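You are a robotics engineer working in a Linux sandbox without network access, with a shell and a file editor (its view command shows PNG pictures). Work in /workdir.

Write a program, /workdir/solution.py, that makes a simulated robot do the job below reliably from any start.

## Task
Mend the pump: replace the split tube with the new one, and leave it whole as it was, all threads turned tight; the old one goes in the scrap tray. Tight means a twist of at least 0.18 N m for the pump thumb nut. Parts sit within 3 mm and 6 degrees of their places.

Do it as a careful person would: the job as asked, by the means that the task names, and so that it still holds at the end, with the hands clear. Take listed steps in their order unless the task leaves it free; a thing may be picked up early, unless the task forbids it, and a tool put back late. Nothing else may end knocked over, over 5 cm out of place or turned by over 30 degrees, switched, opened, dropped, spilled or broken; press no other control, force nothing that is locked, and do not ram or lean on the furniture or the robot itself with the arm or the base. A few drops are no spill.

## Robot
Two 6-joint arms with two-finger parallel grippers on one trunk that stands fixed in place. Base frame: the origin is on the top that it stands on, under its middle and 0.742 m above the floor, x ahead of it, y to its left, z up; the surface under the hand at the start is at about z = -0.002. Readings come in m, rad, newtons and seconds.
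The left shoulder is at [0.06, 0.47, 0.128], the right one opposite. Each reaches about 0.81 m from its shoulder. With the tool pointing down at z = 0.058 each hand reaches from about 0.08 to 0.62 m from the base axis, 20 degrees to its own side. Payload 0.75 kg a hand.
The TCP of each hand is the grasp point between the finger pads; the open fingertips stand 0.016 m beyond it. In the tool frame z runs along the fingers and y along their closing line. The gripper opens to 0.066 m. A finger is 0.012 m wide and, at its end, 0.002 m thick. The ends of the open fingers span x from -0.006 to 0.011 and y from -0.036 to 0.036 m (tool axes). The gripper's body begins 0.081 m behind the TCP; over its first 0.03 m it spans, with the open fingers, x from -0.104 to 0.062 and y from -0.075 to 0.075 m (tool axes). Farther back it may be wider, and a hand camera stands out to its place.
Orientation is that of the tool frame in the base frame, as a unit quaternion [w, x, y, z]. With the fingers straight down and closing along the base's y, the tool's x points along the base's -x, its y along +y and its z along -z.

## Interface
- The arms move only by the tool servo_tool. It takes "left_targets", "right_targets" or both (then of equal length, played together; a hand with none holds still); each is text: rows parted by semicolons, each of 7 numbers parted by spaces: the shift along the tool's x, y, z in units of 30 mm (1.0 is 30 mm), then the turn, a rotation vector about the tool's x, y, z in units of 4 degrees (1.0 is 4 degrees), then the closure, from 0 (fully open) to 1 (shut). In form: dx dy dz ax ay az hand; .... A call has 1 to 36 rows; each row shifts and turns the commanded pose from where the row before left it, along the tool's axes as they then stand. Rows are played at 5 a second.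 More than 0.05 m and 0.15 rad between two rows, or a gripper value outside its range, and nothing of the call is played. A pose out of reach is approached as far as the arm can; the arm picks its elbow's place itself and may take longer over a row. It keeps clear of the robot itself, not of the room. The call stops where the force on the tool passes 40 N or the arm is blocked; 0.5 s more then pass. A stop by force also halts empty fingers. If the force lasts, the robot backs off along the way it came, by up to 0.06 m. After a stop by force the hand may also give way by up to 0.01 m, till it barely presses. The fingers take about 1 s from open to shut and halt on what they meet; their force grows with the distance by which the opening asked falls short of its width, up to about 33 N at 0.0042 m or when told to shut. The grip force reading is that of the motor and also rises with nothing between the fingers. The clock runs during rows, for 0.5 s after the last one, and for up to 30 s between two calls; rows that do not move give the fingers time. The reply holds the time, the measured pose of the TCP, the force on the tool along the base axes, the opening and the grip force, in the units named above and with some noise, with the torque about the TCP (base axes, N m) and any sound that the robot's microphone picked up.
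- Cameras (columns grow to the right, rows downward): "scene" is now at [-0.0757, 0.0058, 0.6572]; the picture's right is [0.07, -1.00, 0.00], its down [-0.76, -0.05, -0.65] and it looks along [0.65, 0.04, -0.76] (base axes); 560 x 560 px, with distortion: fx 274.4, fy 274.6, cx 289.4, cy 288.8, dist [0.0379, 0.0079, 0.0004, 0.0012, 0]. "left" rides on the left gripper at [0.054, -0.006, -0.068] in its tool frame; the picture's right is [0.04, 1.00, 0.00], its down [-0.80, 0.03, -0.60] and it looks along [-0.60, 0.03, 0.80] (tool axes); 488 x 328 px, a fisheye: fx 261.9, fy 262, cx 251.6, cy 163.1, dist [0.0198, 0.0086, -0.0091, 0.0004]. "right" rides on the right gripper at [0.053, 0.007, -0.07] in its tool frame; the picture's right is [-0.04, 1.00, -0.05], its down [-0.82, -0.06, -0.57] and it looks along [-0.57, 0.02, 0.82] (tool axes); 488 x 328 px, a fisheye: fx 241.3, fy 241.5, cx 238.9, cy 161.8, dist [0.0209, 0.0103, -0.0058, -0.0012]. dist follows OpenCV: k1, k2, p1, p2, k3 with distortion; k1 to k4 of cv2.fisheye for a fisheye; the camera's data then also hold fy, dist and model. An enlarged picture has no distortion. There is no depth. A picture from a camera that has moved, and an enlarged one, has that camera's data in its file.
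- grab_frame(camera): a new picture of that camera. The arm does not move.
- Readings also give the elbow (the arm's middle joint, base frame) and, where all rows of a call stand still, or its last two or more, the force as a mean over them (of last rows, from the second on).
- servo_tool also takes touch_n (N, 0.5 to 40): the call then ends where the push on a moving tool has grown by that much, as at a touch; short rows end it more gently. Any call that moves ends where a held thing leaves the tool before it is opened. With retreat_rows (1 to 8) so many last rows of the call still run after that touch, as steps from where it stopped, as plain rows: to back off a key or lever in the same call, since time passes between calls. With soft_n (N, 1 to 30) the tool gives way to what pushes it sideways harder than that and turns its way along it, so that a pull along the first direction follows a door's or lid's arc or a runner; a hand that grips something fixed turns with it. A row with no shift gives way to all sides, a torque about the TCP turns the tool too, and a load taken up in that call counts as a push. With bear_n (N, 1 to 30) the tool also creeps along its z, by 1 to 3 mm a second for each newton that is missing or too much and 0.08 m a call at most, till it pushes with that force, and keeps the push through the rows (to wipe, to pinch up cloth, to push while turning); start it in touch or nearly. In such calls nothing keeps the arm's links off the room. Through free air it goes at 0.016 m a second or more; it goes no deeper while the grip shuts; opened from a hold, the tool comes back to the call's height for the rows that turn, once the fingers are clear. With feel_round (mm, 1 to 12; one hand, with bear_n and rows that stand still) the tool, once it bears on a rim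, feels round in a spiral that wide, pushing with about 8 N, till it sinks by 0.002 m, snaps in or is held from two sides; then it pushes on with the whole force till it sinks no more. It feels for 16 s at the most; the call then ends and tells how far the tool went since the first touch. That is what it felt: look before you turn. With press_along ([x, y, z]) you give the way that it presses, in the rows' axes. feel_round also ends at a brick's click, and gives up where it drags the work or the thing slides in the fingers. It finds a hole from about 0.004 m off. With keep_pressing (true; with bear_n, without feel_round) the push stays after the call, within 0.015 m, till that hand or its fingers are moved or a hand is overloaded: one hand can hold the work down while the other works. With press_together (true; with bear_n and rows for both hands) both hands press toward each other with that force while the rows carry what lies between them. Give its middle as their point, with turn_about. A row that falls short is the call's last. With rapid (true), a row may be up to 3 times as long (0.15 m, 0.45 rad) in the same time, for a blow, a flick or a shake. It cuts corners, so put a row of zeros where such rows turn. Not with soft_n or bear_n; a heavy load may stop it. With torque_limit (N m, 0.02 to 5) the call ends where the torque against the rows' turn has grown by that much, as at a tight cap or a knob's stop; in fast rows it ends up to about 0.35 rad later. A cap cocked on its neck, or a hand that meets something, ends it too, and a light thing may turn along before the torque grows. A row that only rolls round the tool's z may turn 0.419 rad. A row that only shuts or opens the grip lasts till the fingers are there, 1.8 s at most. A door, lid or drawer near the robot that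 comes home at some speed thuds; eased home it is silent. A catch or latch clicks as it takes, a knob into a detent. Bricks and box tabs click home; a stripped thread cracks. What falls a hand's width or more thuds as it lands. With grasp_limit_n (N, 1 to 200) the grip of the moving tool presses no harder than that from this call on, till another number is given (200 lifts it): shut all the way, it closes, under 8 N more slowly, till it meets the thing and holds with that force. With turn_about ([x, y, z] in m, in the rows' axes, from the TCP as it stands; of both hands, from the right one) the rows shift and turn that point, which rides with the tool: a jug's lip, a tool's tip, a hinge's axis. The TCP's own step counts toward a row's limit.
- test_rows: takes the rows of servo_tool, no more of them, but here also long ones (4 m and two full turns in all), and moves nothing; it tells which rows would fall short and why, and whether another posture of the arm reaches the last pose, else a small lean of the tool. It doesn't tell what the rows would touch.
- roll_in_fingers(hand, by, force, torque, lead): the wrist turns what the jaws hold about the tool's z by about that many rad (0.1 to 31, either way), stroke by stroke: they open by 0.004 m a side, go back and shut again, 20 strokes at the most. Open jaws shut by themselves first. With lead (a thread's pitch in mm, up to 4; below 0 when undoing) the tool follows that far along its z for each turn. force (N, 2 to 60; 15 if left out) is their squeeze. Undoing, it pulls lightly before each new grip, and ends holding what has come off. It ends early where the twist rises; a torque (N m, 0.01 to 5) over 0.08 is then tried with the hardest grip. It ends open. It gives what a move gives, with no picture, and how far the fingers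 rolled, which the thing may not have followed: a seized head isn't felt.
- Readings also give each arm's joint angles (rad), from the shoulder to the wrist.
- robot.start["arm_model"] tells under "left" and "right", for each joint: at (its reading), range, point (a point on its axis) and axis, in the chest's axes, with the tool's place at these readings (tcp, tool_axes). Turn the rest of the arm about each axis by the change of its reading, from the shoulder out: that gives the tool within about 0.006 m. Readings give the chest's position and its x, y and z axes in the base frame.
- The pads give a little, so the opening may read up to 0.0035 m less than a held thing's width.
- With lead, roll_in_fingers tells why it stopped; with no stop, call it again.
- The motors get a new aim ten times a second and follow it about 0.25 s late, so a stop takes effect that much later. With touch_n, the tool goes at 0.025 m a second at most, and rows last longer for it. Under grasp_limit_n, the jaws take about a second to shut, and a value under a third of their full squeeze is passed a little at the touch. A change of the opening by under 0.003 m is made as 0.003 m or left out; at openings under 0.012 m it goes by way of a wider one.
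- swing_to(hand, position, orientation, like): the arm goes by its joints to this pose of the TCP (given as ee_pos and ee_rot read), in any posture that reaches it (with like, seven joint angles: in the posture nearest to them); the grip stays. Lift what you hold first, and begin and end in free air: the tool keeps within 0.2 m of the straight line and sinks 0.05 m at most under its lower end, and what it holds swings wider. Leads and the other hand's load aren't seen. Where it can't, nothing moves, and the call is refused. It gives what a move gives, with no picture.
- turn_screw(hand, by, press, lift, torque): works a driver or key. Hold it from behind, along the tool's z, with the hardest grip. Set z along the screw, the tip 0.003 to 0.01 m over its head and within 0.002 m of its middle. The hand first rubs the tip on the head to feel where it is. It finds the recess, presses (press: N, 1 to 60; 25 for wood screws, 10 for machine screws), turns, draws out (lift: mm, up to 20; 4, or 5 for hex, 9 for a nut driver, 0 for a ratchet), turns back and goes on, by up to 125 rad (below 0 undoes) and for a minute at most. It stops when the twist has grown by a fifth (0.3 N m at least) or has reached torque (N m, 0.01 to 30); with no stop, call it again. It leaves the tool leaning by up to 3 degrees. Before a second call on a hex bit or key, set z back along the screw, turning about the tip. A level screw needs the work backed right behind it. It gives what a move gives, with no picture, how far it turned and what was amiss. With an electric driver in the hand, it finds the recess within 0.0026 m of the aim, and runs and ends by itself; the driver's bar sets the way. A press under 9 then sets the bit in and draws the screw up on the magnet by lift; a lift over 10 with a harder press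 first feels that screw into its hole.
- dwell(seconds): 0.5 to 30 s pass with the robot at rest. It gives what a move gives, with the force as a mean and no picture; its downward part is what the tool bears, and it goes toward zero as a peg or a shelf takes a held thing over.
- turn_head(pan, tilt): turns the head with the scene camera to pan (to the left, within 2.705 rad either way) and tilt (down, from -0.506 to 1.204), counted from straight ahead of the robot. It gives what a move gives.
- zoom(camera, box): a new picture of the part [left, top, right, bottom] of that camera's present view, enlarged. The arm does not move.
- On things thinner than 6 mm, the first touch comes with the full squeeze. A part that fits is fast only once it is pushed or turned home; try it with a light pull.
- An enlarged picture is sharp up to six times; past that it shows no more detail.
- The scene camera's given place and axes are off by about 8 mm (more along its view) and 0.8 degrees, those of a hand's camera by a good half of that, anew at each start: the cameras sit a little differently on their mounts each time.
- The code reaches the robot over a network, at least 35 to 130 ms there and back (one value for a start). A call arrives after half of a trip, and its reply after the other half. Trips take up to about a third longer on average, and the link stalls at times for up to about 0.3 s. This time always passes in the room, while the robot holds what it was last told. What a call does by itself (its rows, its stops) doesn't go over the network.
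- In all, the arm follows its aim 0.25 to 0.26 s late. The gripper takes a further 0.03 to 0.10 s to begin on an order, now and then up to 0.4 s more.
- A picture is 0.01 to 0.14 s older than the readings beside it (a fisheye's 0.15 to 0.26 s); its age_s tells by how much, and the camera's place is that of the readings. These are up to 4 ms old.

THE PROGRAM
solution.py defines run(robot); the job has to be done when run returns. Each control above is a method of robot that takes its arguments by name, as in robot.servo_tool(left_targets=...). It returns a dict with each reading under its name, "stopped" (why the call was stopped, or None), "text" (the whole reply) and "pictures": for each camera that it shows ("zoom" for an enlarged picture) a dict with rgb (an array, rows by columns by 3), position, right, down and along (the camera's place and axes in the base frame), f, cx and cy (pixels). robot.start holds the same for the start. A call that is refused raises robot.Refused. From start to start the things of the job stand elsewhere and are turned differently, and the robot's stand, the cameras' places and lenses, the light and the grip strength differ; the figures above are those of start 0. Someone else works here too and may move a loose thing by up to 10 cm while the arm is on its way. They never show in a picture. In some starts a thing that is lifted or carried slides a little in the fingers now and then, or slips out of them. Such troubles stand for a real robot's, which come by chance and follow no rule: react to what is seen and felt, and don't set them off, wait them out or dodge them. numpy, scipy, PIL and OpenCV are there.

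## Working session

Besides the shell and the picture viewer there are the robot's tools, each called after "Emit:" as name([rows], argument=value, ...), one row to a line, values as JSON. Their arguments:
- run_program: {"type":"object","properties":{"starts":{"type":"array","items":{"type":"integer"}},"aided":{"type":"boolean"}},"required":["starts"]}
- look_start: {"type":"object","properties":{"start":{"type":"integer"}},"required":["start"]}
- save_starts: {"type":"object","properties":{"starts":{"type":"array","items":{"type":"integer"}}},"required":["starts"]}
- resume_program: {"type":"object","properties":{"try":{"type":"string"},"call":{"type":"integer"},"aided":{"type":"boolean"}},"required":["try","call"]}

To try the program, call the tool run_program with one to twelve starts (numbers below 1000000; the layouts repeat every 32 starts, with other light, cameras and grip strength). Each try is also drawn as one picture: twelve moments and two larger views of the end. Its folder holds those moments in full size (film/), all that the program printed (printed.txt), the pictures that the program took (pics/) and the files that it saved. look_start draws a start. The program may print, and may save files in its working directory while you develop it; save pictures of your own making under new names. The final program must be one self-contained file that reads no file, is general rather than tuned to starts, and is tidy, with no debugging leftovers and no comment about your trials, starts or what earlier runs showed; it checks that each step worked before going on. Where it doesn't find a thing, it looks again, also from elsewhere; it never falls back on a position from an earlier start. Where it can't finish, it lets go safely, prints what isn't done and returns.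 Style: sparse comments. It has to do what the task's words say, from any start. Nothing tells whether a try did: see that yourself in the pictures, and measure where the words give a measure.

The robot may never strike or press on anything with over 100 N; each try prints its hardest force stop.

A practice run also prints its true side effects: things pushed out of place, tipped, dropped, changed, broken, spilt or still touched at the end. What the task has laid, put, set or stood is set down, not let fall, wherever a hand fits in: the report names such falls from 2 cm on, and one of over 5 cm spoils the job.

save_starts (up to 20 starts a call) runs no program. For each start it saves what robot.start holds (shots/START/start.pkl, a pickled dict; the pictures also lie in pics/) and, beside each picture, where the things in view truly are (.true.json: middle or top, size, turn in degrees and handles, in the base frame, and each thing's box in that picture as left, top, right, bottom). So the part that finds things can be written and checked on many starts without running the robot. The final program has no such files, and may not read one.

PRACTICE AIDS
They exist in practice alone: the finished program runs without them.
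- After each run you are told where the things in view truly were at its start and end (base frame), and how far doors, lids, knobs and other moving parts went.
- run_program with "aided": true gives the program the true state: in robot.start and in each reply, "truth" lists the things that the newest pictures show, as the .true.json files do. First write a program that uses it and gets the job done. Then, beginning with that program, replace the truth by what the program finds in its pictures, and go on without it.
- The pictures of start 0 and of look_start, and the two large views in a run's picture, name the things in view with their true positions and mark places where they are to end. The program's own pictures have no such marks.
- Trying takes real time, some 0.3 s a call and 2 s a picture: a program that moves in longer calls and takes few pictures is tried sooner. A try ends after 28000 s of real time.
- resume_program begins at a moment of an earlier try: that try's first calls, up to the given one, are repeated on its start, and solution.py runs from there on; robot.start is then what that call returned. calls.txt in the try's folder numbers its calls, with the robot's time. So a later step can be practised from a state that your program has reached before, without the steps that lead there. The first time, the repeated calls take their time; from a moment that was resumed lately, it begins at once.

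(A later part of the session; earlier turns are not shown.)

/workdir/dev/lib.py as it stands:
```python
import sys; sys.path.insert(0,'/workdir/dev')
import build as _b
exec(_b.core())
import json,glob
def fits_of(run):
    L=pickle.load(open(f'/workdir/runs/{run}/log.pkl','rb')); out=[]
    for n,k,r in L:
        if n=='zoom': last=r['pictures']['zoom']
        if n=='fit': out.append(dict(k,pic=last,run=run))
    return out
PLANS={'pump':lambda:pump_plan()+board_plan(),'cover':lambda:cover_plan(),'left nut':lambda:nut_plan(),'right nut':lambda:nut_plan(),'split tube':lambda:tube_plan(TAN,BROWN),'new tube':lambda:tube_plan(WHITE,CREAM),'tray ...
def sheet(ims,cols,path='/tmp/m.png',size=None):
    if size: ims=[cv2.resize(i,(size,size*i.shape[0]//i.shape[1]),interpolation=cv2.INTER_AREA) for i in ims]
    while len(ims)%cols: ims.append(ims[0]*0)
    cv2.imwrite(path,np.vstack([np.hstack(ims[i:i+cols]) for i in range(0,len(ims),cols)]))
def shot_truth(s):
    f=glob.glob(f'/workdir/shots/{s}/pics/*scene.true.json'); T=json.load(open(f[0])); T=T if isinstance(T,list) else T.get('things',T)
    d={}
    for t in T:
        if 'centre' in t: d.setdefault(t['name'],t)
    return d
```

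```bash
cd /workdir && cat dev/t8.py; cat mont.py; nproc; free -g
```

```text
def above(T,h): return shift(z=h)@T
def st(arm,tag):
    debug(tag,'q5 %.3f'%arm.joints()[5],'lead',np.round((arm.aim-arm.joints())*1e3),'p',np.round(arm.pose()[:3,3]*1e3,1),'F',arm.reading('wrist_force'),'T',arm.reading('torque'),'gap',arm.gap())
def park(arm):
    T=arm.pose(); goal=arm.facing([0.27,arm.sign*0.34,0.22])
    arm.go(shift(z=max(0,0.15-T[2,3]))@T,goal)
def survey(w):
    R=DEV['rec']; p=R.truth['detergent pump'][0]; t=R.truth['new tube'][0]
    w.pump.local=pose(rz(p['yaw']*DEG),[*p['centre'][:2],0.058])
    w.new.local=pose(rz(t['yaw']*DEG),t['centre'])@shift(0,0.0165,-0.015)
    for arm in w.arms: park(arm)
    sights=[]; whole=[w.pump,w.cover,w.old]
    def see(eye,sway,**k):
        v=w.picture(eye,[w.pump],0.05)
        s=w.measure(eye,v,{n:spread(0.1,0.7,0.1,0.1) for n in w.nuts},sway,whole,**k)
        if s.score>0.45:
            s.accept(); T=inv(w.pump.pose())@eye.camera(); T[:3,3]/=w.scale
            sights.append((eye,None if eye is w.head else eye.joints(),T))
    see(w.head,spread(15,15,1.5,1.5),search=80,growths=(.96,1,1.04))
    for arm in w.arms:
        w.calibrate_mount(arm)
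        c=w.pump.pose()[:3,3]
        for turn,back,up,out in ((0,0.055,0.13,0),(0.8,0.02,0.095,0.02),(-0.8,0.02,0.095,0.02),(0,0.13,0.09,0)):
            T=arm.facing(c+[0,0,up],turn); T=arm.facing(c)@shift(out)@inv(arm.facing(c))@T@shift(back)
            arm.go(T,rest=2)
            see(arm,spread(8,8,4,5),search=60,turns=np.arange(-3,4)*3*DEG,growths=(.94,1,1.06))
        park(arm)
    w.calibrate(sights)
    w.new.local[2,3]=w.pump.local[2,3]-50*w.mm
    debug('true scale',R.truth['detergent pump board'][0]['size'][0]/0.667,p)
SWAY=spread(1.5,1.5,0.4,0.4)
def look_pump(w,arm,part,s,**k):
    also=[p for p in w.parts if p.holder is w.pump and p is not part]
    v=w.picture(arm,[w.pump,part]+also)
    sg=w.measure(arm,v,{w.pump:spread(2,.01,.01,1),part:s},SWAY,also,**k); sg.accept(); return sg
def look_part(w,arm,part,s,margin=0.08,**k):
    sg=w.measure(arm,w.picture(arm,[part],margin),{part:s},SWAY*0.01,**k); sg.accept(); return sg
def travel(w,arm,goal):
    now=arm.pose(); hang=max([TIP]+[now[2,3]-apply(p.pose(),p.corners())[:,2].min() for p in w.parts if p.holder is arm])
    level=w.pump.pose()[2,3]+0.053+hang
    arm.go(*[above(T,level-T[2,3]) for T in (now,goal) if T[2,3]<level-0.002],goal,rest=2)
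def height(w,part): return (inv(w.pump.pose()@w.seats[part])@part.pose())[2,3]
def set_down(w,arm,part,T,gap):
    travel(w,arm,above(T,0.015)); arm.go(above(T,-0.003),step=0.004); st(arm,'down')
    look_part(w,arm,part,spread(1,1,1,1))
    arm.grip(gap); part.put(None); arm.go(above(arm.pose(),0.04),step=0.01)
    look_part(w,arm,part,spread(3,3,0.5,2))
def take(w,arm,part,grasp,gap):
    arm.closure=1-gap/FULL_GAP
    travel(w,arm,above(grasp(),0.02)); look_pump(w,arm,part,spread(.3,1,.1,.3))
    arm.go(above(grasp(),0.016),grasp(),step=0.005); look_pump(w,arm,part,spread(.3,1,.1,.3)); arm.settle(grasp(),up=1.5*MM)
    debug('gap',arm.grip(0,grasp_limit_n=200))
def undo(w,nut):
    arm=w.left if nut.pose()[1,3]>0 else w.right
    def grasp(turn): return arm.facing(nut.pose()[:3,3]+[0,0,4.5*MM+TIP-0.25*height(w,nut)],turn)
    take(w,arm,nut,lambda:grasp(0),0.04)
    h=height(w,nut)
    for i in range(14):
        arm.roll_to(-2.9); st(arm,'undone'); look_pump(w,arm,nut,spread(.2,2,.2,.1))
        before,h=h,height(w,nut); debug('height',h*1e3); truth('pump thumb nut')
        if h>7.5*MM or (h>4*MM and h-before<0.4*MM):
            nut.put(arm); arm.go(above(arm.pose(),0.006),step=0.003); look_pump(w,arm,nut,spread(.5,1,.5,.1))
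            debug('lifted',height(w,nut)*1e3)
            if height(w,nut)-h>2*MM: break
            nut.put(w.pump)
        arm.grip(0.034); arm.roll_to(2.9); arm.settle(grasp(arm.turned()),side=1*MM,up=1.8*MM,turn=1,tries=4); arm.grip(0)
    arm.go(above(arm.pose(),0.012),step=0.004)
    spot=apply(w.pump.pose(),np.array([-arm.sign*60,108,-50])*w.mm)
    T=arm.facing(spot); T[:3,3]-=T[:3,:3]@nut.local[:3,3]
    set_down(w,arm,nut,T,0.04); truth('pump thumb nut'); park(arm)
def tour(w,arm,part):
    c=w.pump.pose()[:3,3]; arm.closure=0
    for turn,back,up in ((0,0.055,0.11),(0,0.13,0.08),(1,0.03,0.085),(2,0.03,0.085),(2.7,0,0.085),(-1,0.03,0.085),(-1,0.1,0.075),(-2,0.03,0.085)):
        T=arm.facing(c+[0,0,up],turn)@shift(back); travel(w,arm,T); look_pump(w,arm,part,spread(.5,.5,.3,.5))
def trial(R):
    w=World(R); survey(w); checkpoint(w,'survey')
    for nut in w.nuts: undo(w,nut)
    checkpoint(w,'nuts')
    cover=w.cover; arm=w.left if cover.pose()[1,3]>0 else w.right
    take(w,arm,cover,lambda:arm.facing(cover.pose()[:3,3]+[0,0,7.5*MM+TIP]),0.04); cover.put(arm)
    T0=arm.pose()
    for h in (4,8,14,22,30):
        arm.go(above(T0,h*MM),step=0.003); st(arm,f'up {h}'); look_pump(w,arm,cover,spread(1,1,1,1)); truth('pump cover','detergent pump')
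    spot=pose(w.pump.pose()[:3,:3],[0.06,arm.sign*0.2,w.pump.pose()[2,3]-61*w.mm])
    set_down(w,arm,cover,spot@inv(cover.local),0.04); truth('pump cover')
    checkpoint(w,'cover'); tour(w,arm,w.old); park(arm)
    checkpoint(w,'open')
    arm=w.right; old=w.old
    def grasp():
        T=old.pose()@pose(np.diag([1.,-1,-1]),np.array([0,-51.7,19.5])*w.mm)
        for lean in range(0,20,2):
            G=T@pose(rotv([0,-lean*DEG,0]))@shift(-2.6*MM,0,-TIP)
            if arm.reaches(above(G,0.05)): break
        return G
    take(w,arm,old,grasp,0.022); old.put(arm); checkpoint(w,'tab')
    T0=arm.pose()
    for h in (3,6,9,12,16,20,25,30,40):
        arm.go(above(T0,h*MM),step=0.003); st(arm,f'up {h}'); look_pump(w,arm,old,spread(1,1,1,1)); truth('split tube','detergent pump','pump rotor')
    checkpoint(w,'out')
import sys
from PIL import Image, ImageDraw
def mont(files, out, cols=2, scale=1.0):
    ims=[Image.open(f).convert('RGB') for f in files]
    ims=[i.resize((int(i.width*scale),int(i.height*scale)),Image.LANCZOS) for i in ims]
    w=max(i.width for i in ims); h=max(i.height for i in ims)
    rows=(len(ims)+cols-1)//cols
    M=Image.new('RGB',(w*cols,h*rows))
    d=ImageDraw.Draw(M)
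    for k,i in enumerate(ims):
        M.paste(i,((k%cols)*w,(k//cols)*h))
        d.text(((k%cols)*w+2,(k//cols)*h+2),'/'.join(files[k].split('/')[-3::2]),fill=(255,0,255))
    M.save(out)
if __name__=='__main__':
    mont(sys.argv[4:],sys.argv[1],int(sys.argv[2]),float(sys.argv[3]))
2
               total        used        free      shared  buff/cache   available
Mem:               3           0           3           0           0           3
Swap:              0           0           0
```

```bash
cd /workdir && ls runs/012_start0 runs/012_start0/film && ls shots/0 shots/0/pics && cat dev/t9.py && tail -n 30 runs/012_start0/debug.txt | cut -c1-260 && python3 mont.py /tmp/m.png 4 0.7 $(for s in 0 1 2 3 4 5 8 13; do ls shots/$s/pics/*scene.png; done)
```

```text
runs/012_start0:
calls.txt
ck_cover.pkl
ck_nuts.pkl
ck_open.pkl
ck_out.pkl
ck_survey.pkl
ck_tab.pkl
debug.txt
film
film.png
fits
log.pkl
pics
printed.txt
solution.py

runs/012_start0/film:
00_0s.png
01_24s.png
02_43s.png
03_68s.png
04_85s.png
05_107s.png
06_132s.png
07_167s.png
08_199s.png
09_250s.png
10_297s.png
11_357s.png
shots/0:
pics
start.pkl

shots/0/pics:
000_left.json
000_left.png
000_left.true.json
000_right.json
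000_right.png
000_right.true.json
000_scene.json
000_scene.png
000_scene.true.json
def trial(R):
    w=World(R); rng=np.random.default_rng(0); tip=shift(z=TIP)
    Arm.LEAD=np.zeros((2,6))
    for arm in w.arms: arm.go(arm.facing([0.27,arm.sign*0.34,0.22]))
    W=np.array([0,0,0,1,1,1])*1e-3; dec=(1,-.8,.6,-.4,.2,0)
    out={}
    for arm in w.arms:
      for rep in range(3):
        for n in 'S1','S2','S3','S4':
            G=arm.facing([0.27+rng.normal()*0.03,arm.sign*(0.05+rng.normal()*0.02),0.135])
            arm.go(shift(z=0.03)@G); arm.go(G,step=0.01,rest=0)
            d={'S1':20*W,'S2':20*W,'S3':20*W+np.array([8,-8,20,0,0,0])*1e-3,'S4':20*W+np.array([8,-8,20,0,-40,0])*1e-3}[n]
            E=[]; a=arm.aim
            for i in range(4):
                arm.send([a+k*(d if i==0 or n=='S4' else 20*W) for k in dec])
                e=miss(G@tip,arm.pose()@tip); E.append(e/spread(1,1,1,1))
                T,J=arm.chain.forward(arm.joints()); J[:3]+=np.cross(J[3:].T,T[:3,2]*TIP).T
                free=[0,1,2,3,4,5] if n in('S1','S4') else [1,3,4,5]
                ww=1/spread(.1,.3,1.2,.3); dq=np.zeros(6); dq[free]=np.linalg.lstsq(ww[:,None]*J[:,free],ww*e,rcond=None)[0]
                a=a+0.8*dq
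            out.setdefault(n,[]).append(E)
      arm.go(arm.facing([0.27,arm.sign*0.34,0.22]))
    for n,E in out.items():
        E=np.array(E); debug(n,'side',np.sqrt((E[...,:2]**2).sum(-1).mean(0)),'z rms',np.sqrt((E[...,2]**2).mean(0)),'z mean',E[...,2].mean(0),'tilt',np.sqrt((E[...,3:5]**2).sum(-1).mean(0)),'yaw',np.sqrt((E[...,5]**2).mean(0)))
[215 348s] TRUTH split tube [([0.294, 0.015, 0.084], -77.0, 0, [0.067, 0.101])]
[215 348s] TRUTH detergent pump [([0.311, 0.019, 0.053], -77.0, 0, [0.009, 0.098])]
[215 348s] TRUTH pump rotor [([0.316, 0.02, 0.068], -77.0, 0, [0.06, 0.077])]
[216 349s] up 16 q5 -0.639 lead [ -8. -22. -11.   8.   5.  -5.] p [263.7  10.4 111.1] F [-0.1, 2.0, -6.5] T [0.2, -0.05, -0.04] gap 0.005
[217 349s] fit 60 right 0.65 cam [ 0.7  0.  -0.4 -0.1 -0.  -0. ] pump 0.59 [-0.2 -1.3  0.   0.   0.  -0. ] split tube 0.70 [-0.  -0.1  0.1  0.  -0.   0.1]
[217 349s] TRUTH split tube [([0.294, 0.015, 0.087], -77.0, 0, [0.07, 0.103])]
[217 349s] TRUTH detergent pump [([0.311, 0.019, 0.053], -77.0, 0, [0.009, 0.098])]
[217 349s] TRUTH pump rotor [([0.316, 0.02, 0.068], -77.0, 0, [0.06, 0.077])]
[218 351s] up 20 q5 -0.639 lead [ -8. -23.  -5.   2.  -4.   5.] p [263.6  10.  116.3] F [-0.1, 1.3, -6.1] T [0.19, -0.09, 0.06] gap 0.005
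[219 351s] fit 61 right 0.61 cam [ 0.   0.2  0.1 -0.2  0.   0. ] pump 0.59 [ 0.3 -0.1 -0.   0.   0.   0. ] split tube 0.62 [ 0.   0.  -0.  -0.1  0.   0.1]
[219 351s] TRUTH split tube [([0.293, 0.014, 0.093], -77.0, 1, [0.076, 0.11])]
[219 351s] TRUTH detergent pump [([0.311, 0.019, 0.053], -77.0, 0, [0.009, 0.098])]
[219 351s] TRUTH pump rotor [([0.316, 0.02, 0.068], -77.0, 0, [0.06, 0.077])]
[220 353s] up 25 q5 -0.639 lead [ -8. -22.  -4.   6.  -7.   6.] p [263.5   9.7 121.7] F [-0.6, -0.4, -4.9] T [0.02, -0.01, 0.08] gap 0.005
[221 353s] fit 62 right 0.64 cam [ 0.2 -0.  -0.6 -0.2 -0.  -0. ] pump 0.61 [-0.2 -0.4  0.  -0.   0.   0. ] split tube 0.66 [-0.   0.  -0.1  0.   0.1 -0.1]
[221 353s] TRUTH split tube [([0.294, 0.014, 0.098], -77.0, 1, [0.081, 0.115])]
[221 353s] TRUTH detergent pump [([0.311, 0.019, 0.053], -77.0, 0, [0.009, 0.098])]
[221 353s] TRUTH pump rotor [([0.316, 0.02, 0.068], -77.0, 0, [0.06, 0.077])]
[222 355s] up 30 q5 -0.639 lead [ -8. -20.   3.   7.  -9.   6.] p [264.2  10.4 130.4] F [-0.6, -4.4, -4.5] T [0.13, 0.02, 0.05] gap 0.005
[223 355s] fit 63 right 0.58 cam [ 0.2  0.  -2.4 -0.4  0.1  0. ] pump 0.53 [ 0.  -0.3  0.   0.   0.  -0. ] split tube 0.61 [ 0.  -0.1 -0.1 -0.1 -0.1  0. ]
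[223 355s] TRUTH split tube [([0.294, 0.015, 0.108], -77.0, 0, [0.091, 0.124])]
[223 355s] TRUTH detergent pump [([0.311, 0.019, 0.053], -77.0, 0, [0.009, 0.098])]
[223 355s] TRUTH pump rotor [([0.316, 0.02, 0.068], -77.0, 0, [0.06, 0.077])]
[224 357s] up 40 q5 -0.639 lead [ -7. -21.  -8.   7.   1.   7.] p [264.2  10.  136. ] F [-0.2, 1.0, -6.1] T [0.07, 0.03, 0.07] gap 0.005
[225 357s] fit 64 right 0.63 cam [-0.  -0.1 -0.1  0.1 -0.  -0. ] pump 0.51 [-0.1  0.1  0.  -0.  -0.  -0. ] split tube 0.75 [-0.   0.   0.   0.   0.1 -0. ]
[225 357s] TRUTH split tube [([0.294, 0.015, 0.115], -77.0, 0, [0.098, 0.132])]
[225 357s] TRUTH detergent pump [([0.311, 0.019, 0.053], -77.0, 0, [0.009, 0.098])]
[225 357s] TRUTH pump rotor [([0.316, 0.02, 0.068], -77.0, 0, [0.06, 0.077])]
[225 357s] CHECKPOINT out
[225 357s] real time 494 cpu 11
```

View /tmp/m.png

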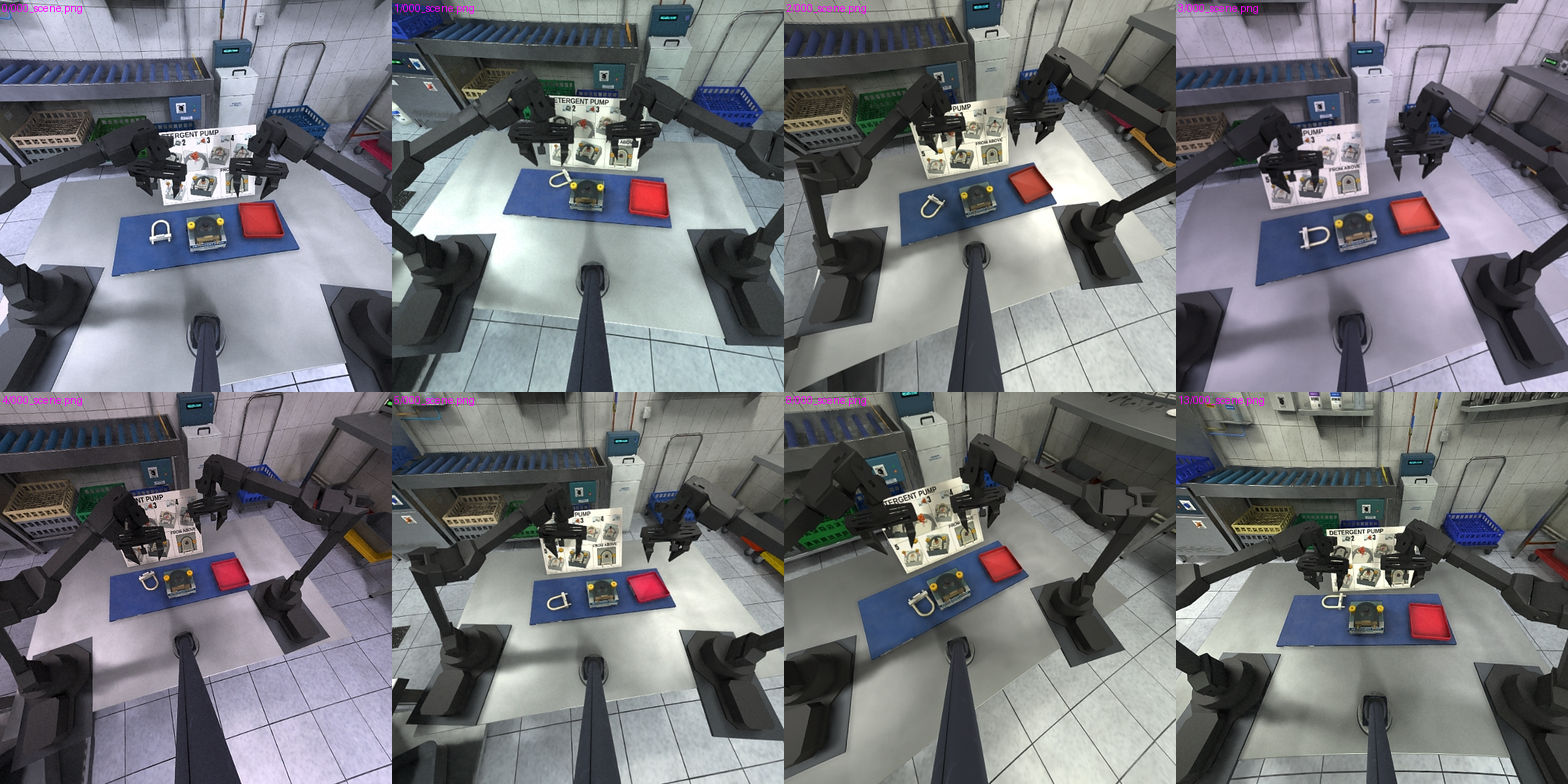

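```bash
cd /workdir && python3 mont.py /tmp/m.png 3 0.52 runs/012_start0/fits/0{01,10,12,19,38,42,55,56,64}.jpg; python3 -c "
from PIL import Image
print(Image.open('runs/012_start0/fits/001.jpg').size)"; cat shots/0/pics/000_scene.true.json | tr -d ' \n' | cut -c1-3500
```

```text
(1120, 1120)
{"time_s":0.0,"things":[{"name":"pumprotor","centre":[0.316,0.021,0.068],"size":[0.045,0.041,0.017],"yaw":-77.0,"tilt":0,"foot_top_z":[0.06,0.077],"box":[285,323,303,332]},{"name":"newtube","centre":[0.318,0.197,0.024],"size":[0.08,0.108,0.033],"yaw":-75.0,"tilt":0,"foot_top_z":[0.007,0.041],"box":[213,314,245,349]},{"name":"pumpcover","centre":[0.312,0.02,0.088],"size":[0.126,0.094,0.02],"yaw":-77.0,"tilt":0,"foot_top_z":[0.079,0.098],"box":[267,305,323,341]},{"name":"pumpthumbnut","centre":[0.3,0.071,0.09],"size":[0.026,0.026,0.014],"yaw":-77.0,"tilt":0,"foot_top_z":[0.083,0.097],"box":[268,316,278,328]},{"name":"pumpthumbnut","centre":[0.324,-0.03,0.091],"size":[0.026,0.026,0.014],"yaw":3.0,"tilt":0,"foot_top_z":[0.084,0.098],"box":[309,311,319,322]},{"name":"splittube","centre":[0.296,0.017,0.075],"size":[0.08,0.108,0.033],"yaw":-77.0,"tilt":0,"foot_top_z":[0.058,0.092],"box":[280,314,314,352]},{"name":"scraptray","top":[0.396,-0.193,0.013],"size":[0.144,0.154],"yaw":95.0},{"name":"detergentpump","centre":[0.312,0.021,0.053],"size":[0.13,0.121,0.089],"yaw":-77.0,"tilt":0,"foot_top_z":[0.009,0.098],"box":[266,305,323,360]},{"name":"scraptray","centre":[0.396,-0.193,0.021],"size":[0.15,0.16,0.025],"yaw":95.0,"tilt":0,"foot_top_z":[0.009,0.034],"box":[340,290,406,341]},{"name":"detergentpumpboard","centre":[0.33,0.025,0.009],"size":[0.669,0.242,0.022],"yaw":-77.0,"tilt":0,"foot_top_z":[-0.002,0.02],"box":[159,285,428,396]},{"name":"detergentpumpleaflet","centre":[0.597,0.032,0.13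],"size":[0.42,0.193,0.265],"yaw":-77.0,"tilt":0,"foot_top_z":[-0.002,0.263],"box":[227,178,366,294]}]}
```

View /tmp/m.png

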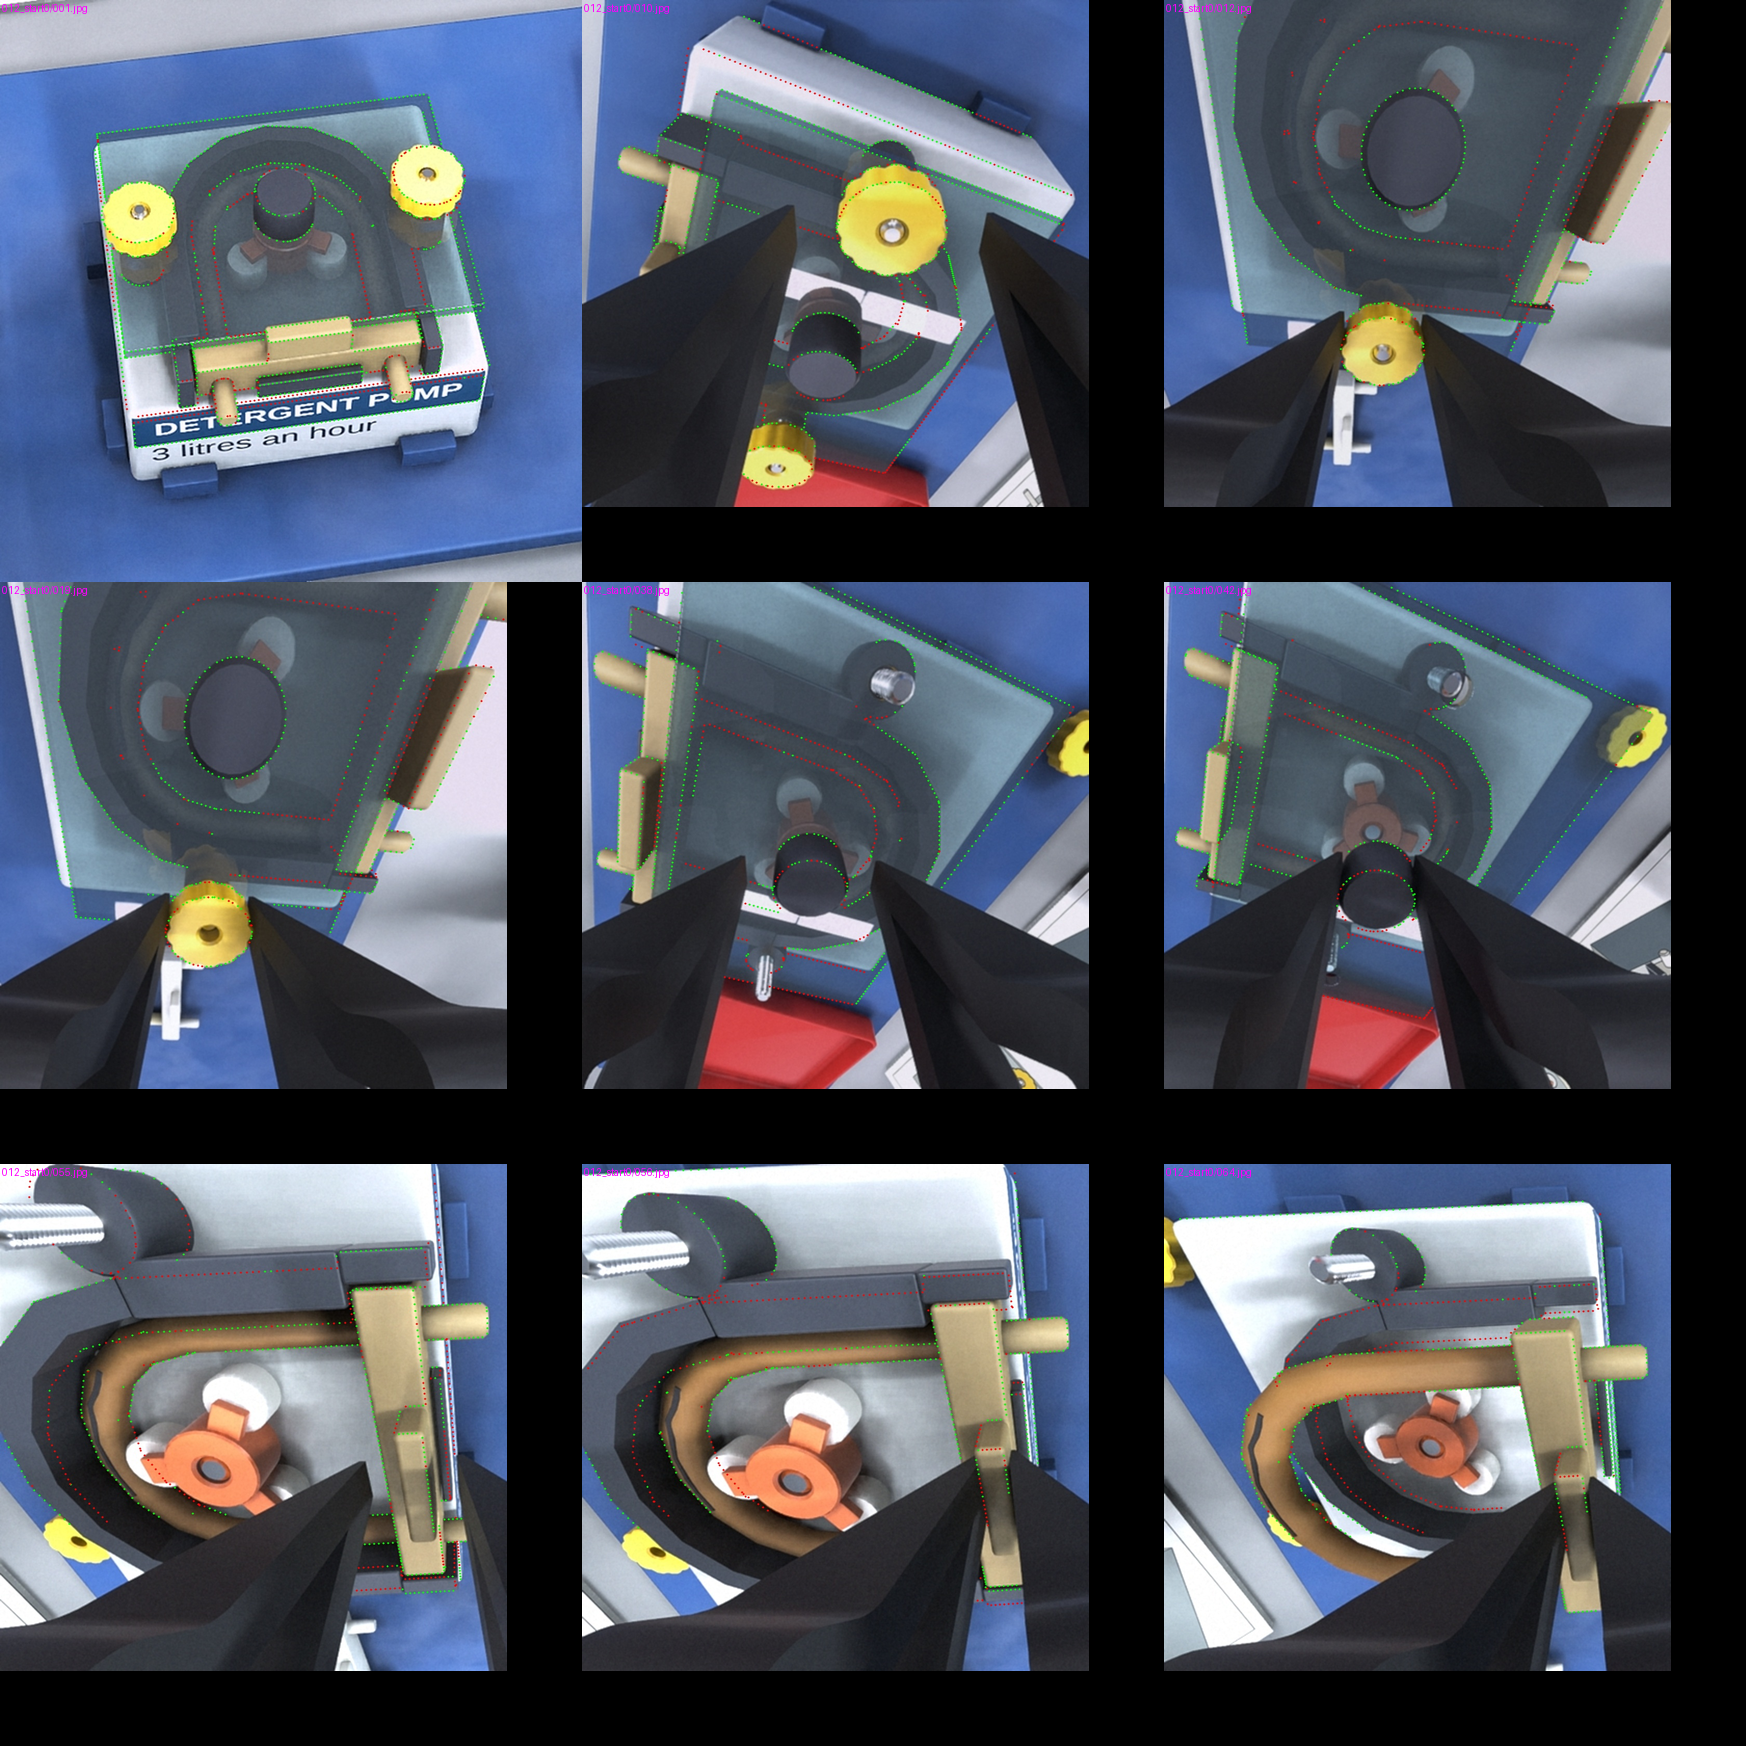

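```bash
cd /workdir && cat dev/bundle2.py && grep -n "tight\|TRUTH" runs/011_start0/debug.txt | cut -c1-220 | tail -n 45
```

```text
from lib import *
def bundle(data,names,stages,prior=1.5,save=True):
    G=g.__dict__; g0=dict(G); m=len(names)
    for reach,blur in stages:
        A=np.eye(m)/prior**2; b=np.array([g0[n]-G[n] for n in names])/prior**2; keep=[]; sc={}
        plans={k:f() for k,f in PLANS.items() if k!='tray'}; pert=[]
        for n in names:
            G[n]+=0.01; pert.append({k:PLANS[k]() for k in plans}); G[n]-=0.01
        dv=[{k:{j:(np.array(q[0])-np.array(p[0]),q[1]-p[1]) for j,(p,q) in enumerate(zip(plans[k],pp[k])) if (np.array(q[0])!=np.array(p[0])).any() or q[1]!=p[1]} for k in plans} for pp in pert]
        cache={}
        for d in data:
            s=d['scale']
            if s not in cache: cache[s]={k:build(p,s) for k,p in plans.items()}
            shapes=[cache[s][n] for n in d['names']]+[build(fingers_plan(x)) for x in d['gaps']]
            want=[i for i,n in enumerate(d['names']) if d['scores'].get(n,0)>0.3 or (d['holders'][i]=='pump' and 'pump' in d['scores'])]
            v=View(d['pic']); P=d['poses']; E=Edges(v,shapes,P,want); uv,n=E.project(P); off,seen=E.match(uv,n,reach,blur)
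            J=[]
            for i in want:
                for e in np.eye(6):
                    Q=list(P); Q[i]=P[i]@twist(e*1e-5); J.append(((E.project(Q)[0]-uv)*n).sum(1)/1e-5)
            si,ei,t=E.tag[:,0].astype(int),E.tag[:,1].astype(int),E.tag[:,2:3]; P0=E.P.copy()
            for D in dv:
                dP=np.zeros_like(P0)
                for i in want:
                    for j,(w_,dr) in D[d['names'][i]].items():
                        k=(E.shape==i)&(si==j)
                        if not k.any(): continue
                        S=shapes[i][j]; e=S.ends[ei[k]]
                        dP[k]=(w_[e[:,0]]*(1-t[k])+w_[e[:,1]]*t[k]+dr*unit(P0[k]-(S.v[e[:,0]]*(1-t[k])+S.v[e[:,1]]*t[k])))*1e-3*s
                E.P=P0+dP; J.append(((E.project(P)[0]-uv)*n).sum(1)/0.01)
            E.P=P0; J=np.array(J).T; w=E.w*seen/(1+(off/(0.5*reach))**2)**2*0.2
            H=J.T@(w[:,None]*J); r=J.T@(w*off); k=6*len(want); H[:k,:k]+=np.eye(k)*100
            for a,i in enumerate(want):
                nm=d['names'][i]
                if d['holders'][i]=='pump' and 0 in want:
                    seat={'cover':shift(z=G['cz']*s*MM),'left nut':shift(-52*s*MM,0,0.025),'right nut':shift(52*s*MM,0,0.025)}.get(nm,shift())
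                    sg=spread(.1,5,.3,5) if 'nut' in nm else spread(.5,.05,.1,.5)
                    f=lambda x0,x1:untwist(inv(P[0]@twist(x0)@seat)@P[i]@twist(x1))/sg
                    Z=np.zeros(6); r0=f(Z,Z); Jp=np.zeros((6,k+m))
                    Jp[:,:6]=np.array([(f(e*1e-6,Z)-r0)/1e-6 for e in np.eye(6)]).T; Jp[:,6*a:6*a+6]=np.array([(f(Z,e*1e-6)-r0)/1e-6 for e in np.eye(6)]).T
                    if nm=='cover' and 'cz' in names: Jp[2,k+names.index('cz')]=-s*MM/sg[2]
                    H+=Jp.T@Jp; r-=Jp.T@r0; d.setdefault('rel',{})[nm]=r0*sg/spread(1,1,1,1)
            E.found=seen*(np.abs(off)<1.3); v.blurred={}; d['E']=E
            for i in want: sc.setdefault(d['names'][i],[]).append(E.score([i]))
            K=np.linalg.inv(H[:k,:k]); A+=H[k:,k:]-H[k:,:k]@K@H[:k,k:]; b+=r[k:]-H[k:,:k]@K@r[:k]; keep.append((d,want,K,H,r,k))
        dg=np.linalg.solve(A,b)
        for n,x in zip(names,dg): G[n]=round(G[n]+float(x),3)
        for d,want,K,H,r,k in keep:
            x=K@(r[:k]-H[:k,k:]@dg)
            for a,i in enumerate(want): d['poses'][i]=d['poses'][i]@twist(x[6*a:6*a+6])
        print(reach,{k:round(float(np.mean(v)),3) for k,v in sc.items()},'step %.2f'%np.abs(dg).max(),flush=True)
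    sd=np.sqrt(np.diag(np.linalg.inv(A)))
    print(' '.join('%s=%.2f(%.2f)'%(n,G[n],s) for n,s in zip(names,sd)))
    if save: json.dump(G,open('/workdir/dev/geo.json','w'))
NAMES='bx by bh wi wo wh wy ci co cy cy1 sx sy0 sy1 sh pr ph str sth ai ao hr hh cx cyf cyb ct kr kh cz nr nh n0 tx ty0 ty1 th ax ay0 ay1 ah ux uy uz ur zr zy zz zx lz0 lz1 lx'.split()
if __name__=='__main__':
    data=[]
    for s in (0,2,5,8):
        F=[f for f in fits_of(f'012_start{s}') if f['eye']!='scene' and max(f['scores'].values())>0.35]
        data+=F[:10]+F[10:32:4]+F[32:]
    print(len(data))
    bundle(data,NAMES,[(8,1.5),(8,1.2),(6,1),(4,.7),(3,.7),(2.5,.7)])
    ims=[overlay(d['E'],d['poses']) for d in data if d['run'].endswith('t0') and d['n'] in(3,43,46,49,51,64)]
    sheet(ims,3,size=640)
    for d in data: d.pop('E')
    pickle.dump(data,open('/workdir/dev/d012.pkl','wb'))
8:[92 156s] TRUTH pump thumb nut [([0.301, 0.071, 0.09], -78.0, 0, [0.083, 0.097]), ([0.323, -0.03, 0.099], 44.0, 1, [0.092, 0.106])]
15:[98 172s] TRUTH pump thumb nut [([0.3, 0.071, 0.09], -77.0, 0, [0.083, 0.097]), ([0.323, -0.031, 0.096], 90.0, 0, [0.089, 0.103])]
22:[104 185s] TRUTH pump thumb nut [([0.3, 0.071, 0.09], -77.0, 0, [0.083, 0.097]), ([0.323, -0.031, 0.095], 134.0, 0, [0.088, 0.102])]
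29:[110 199s] TRUTH pump thumb nut [([0.3, 0.07, 0.09], -77.0, 0, [0.083, 0.097]), ([0.323, -0.031, 0.094], 178.0, 0, [0.087, 0.101])]
36:[116 214s] TRUTH pump thumb nut [([0.3, 0.07, 0.09], -77.0, 0, [0.083, 0.097]), ([0.323, -0.031, 0.093], -139.0, 0, [0.086, 0.1])]
43:[122 228s] TRUTH pump thumb nut [([0.3, 0.07, 0.09], -77.0, 0, [0.083, 0.097]), ([0.323, -0.031, 0.093], -98.0, 0, [0.086, 0.099])]
50:[128 244s] TRUTH pump thumb nut [([0.3, 0.07, 0.09], -77.0, 0, [0.083, 0.097]), ([0.323, -0.031, 0.092], -57.0, 0, [0.085, 0.099])]
57:[134 258s] TRUTH pump thumb nut [([0.3, 0.07, 0.09], -77.0, 0, [0.083, 0.097]), ([0.323, -0.031, 0.091], -18.0, 0, [0.084, 0.098])]
66:[140 273s] TRUTH pump thumb nut [([0.3, 0.07, 0.09], -77.0, 0, [0.083, 0.097]), ([0.323, -0.031, 0.09], 72.0, 0, [0.083, 0.097])]
70:[144 277s] TRUTH pump thumb nut [([0.3, 0.07, 0.09], -77.0, 0, [0.083, 0.097]), ([0.323, -0.031, 0.09], 72.0, 0, [0.083, 0.097])]
81:[154 286s] TRUTH pump thumb nut [([0.301, 0.071, 0.09], -78.0, 0, [0.083, 0.097]), ([0.323, -0.031, 0.09], 62.0, 0, [0.083, 0.097])]
92:[163 293s] TRUTH pump thumb nut [([0.301, 0.071, 0.09], -78.0, 0, [0.083, 0.097]), ([0.323, -0.031, 0.09], 59.0, 0, [0.083, 0.097])]
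103:[172 300s] TRUTH pump thumb nut [([0.301, 0.071, 0.09], -78.0, 0, [0.083, 0.097]), ([0.323, -0.031, 0.09], 52.0, 0, [0.083, 0.097])]
114:[181 307s] TRUTH pump thumb nut [([0.301, 0.071, 0.09], -78.0, 0, [0.083, 0.097]), ([0.323, -0.031, 0.09], 51.0, 0, [0.083, 0.097])]
125:[190 314s] TRUTH pump thumb nut [([0.301, 0.071, 0.09], -78.0, 0, [0.083, 0.097]), ([0.323, -0.031, 0.09], 49.0, 0, [0.083, 0.097])]
```

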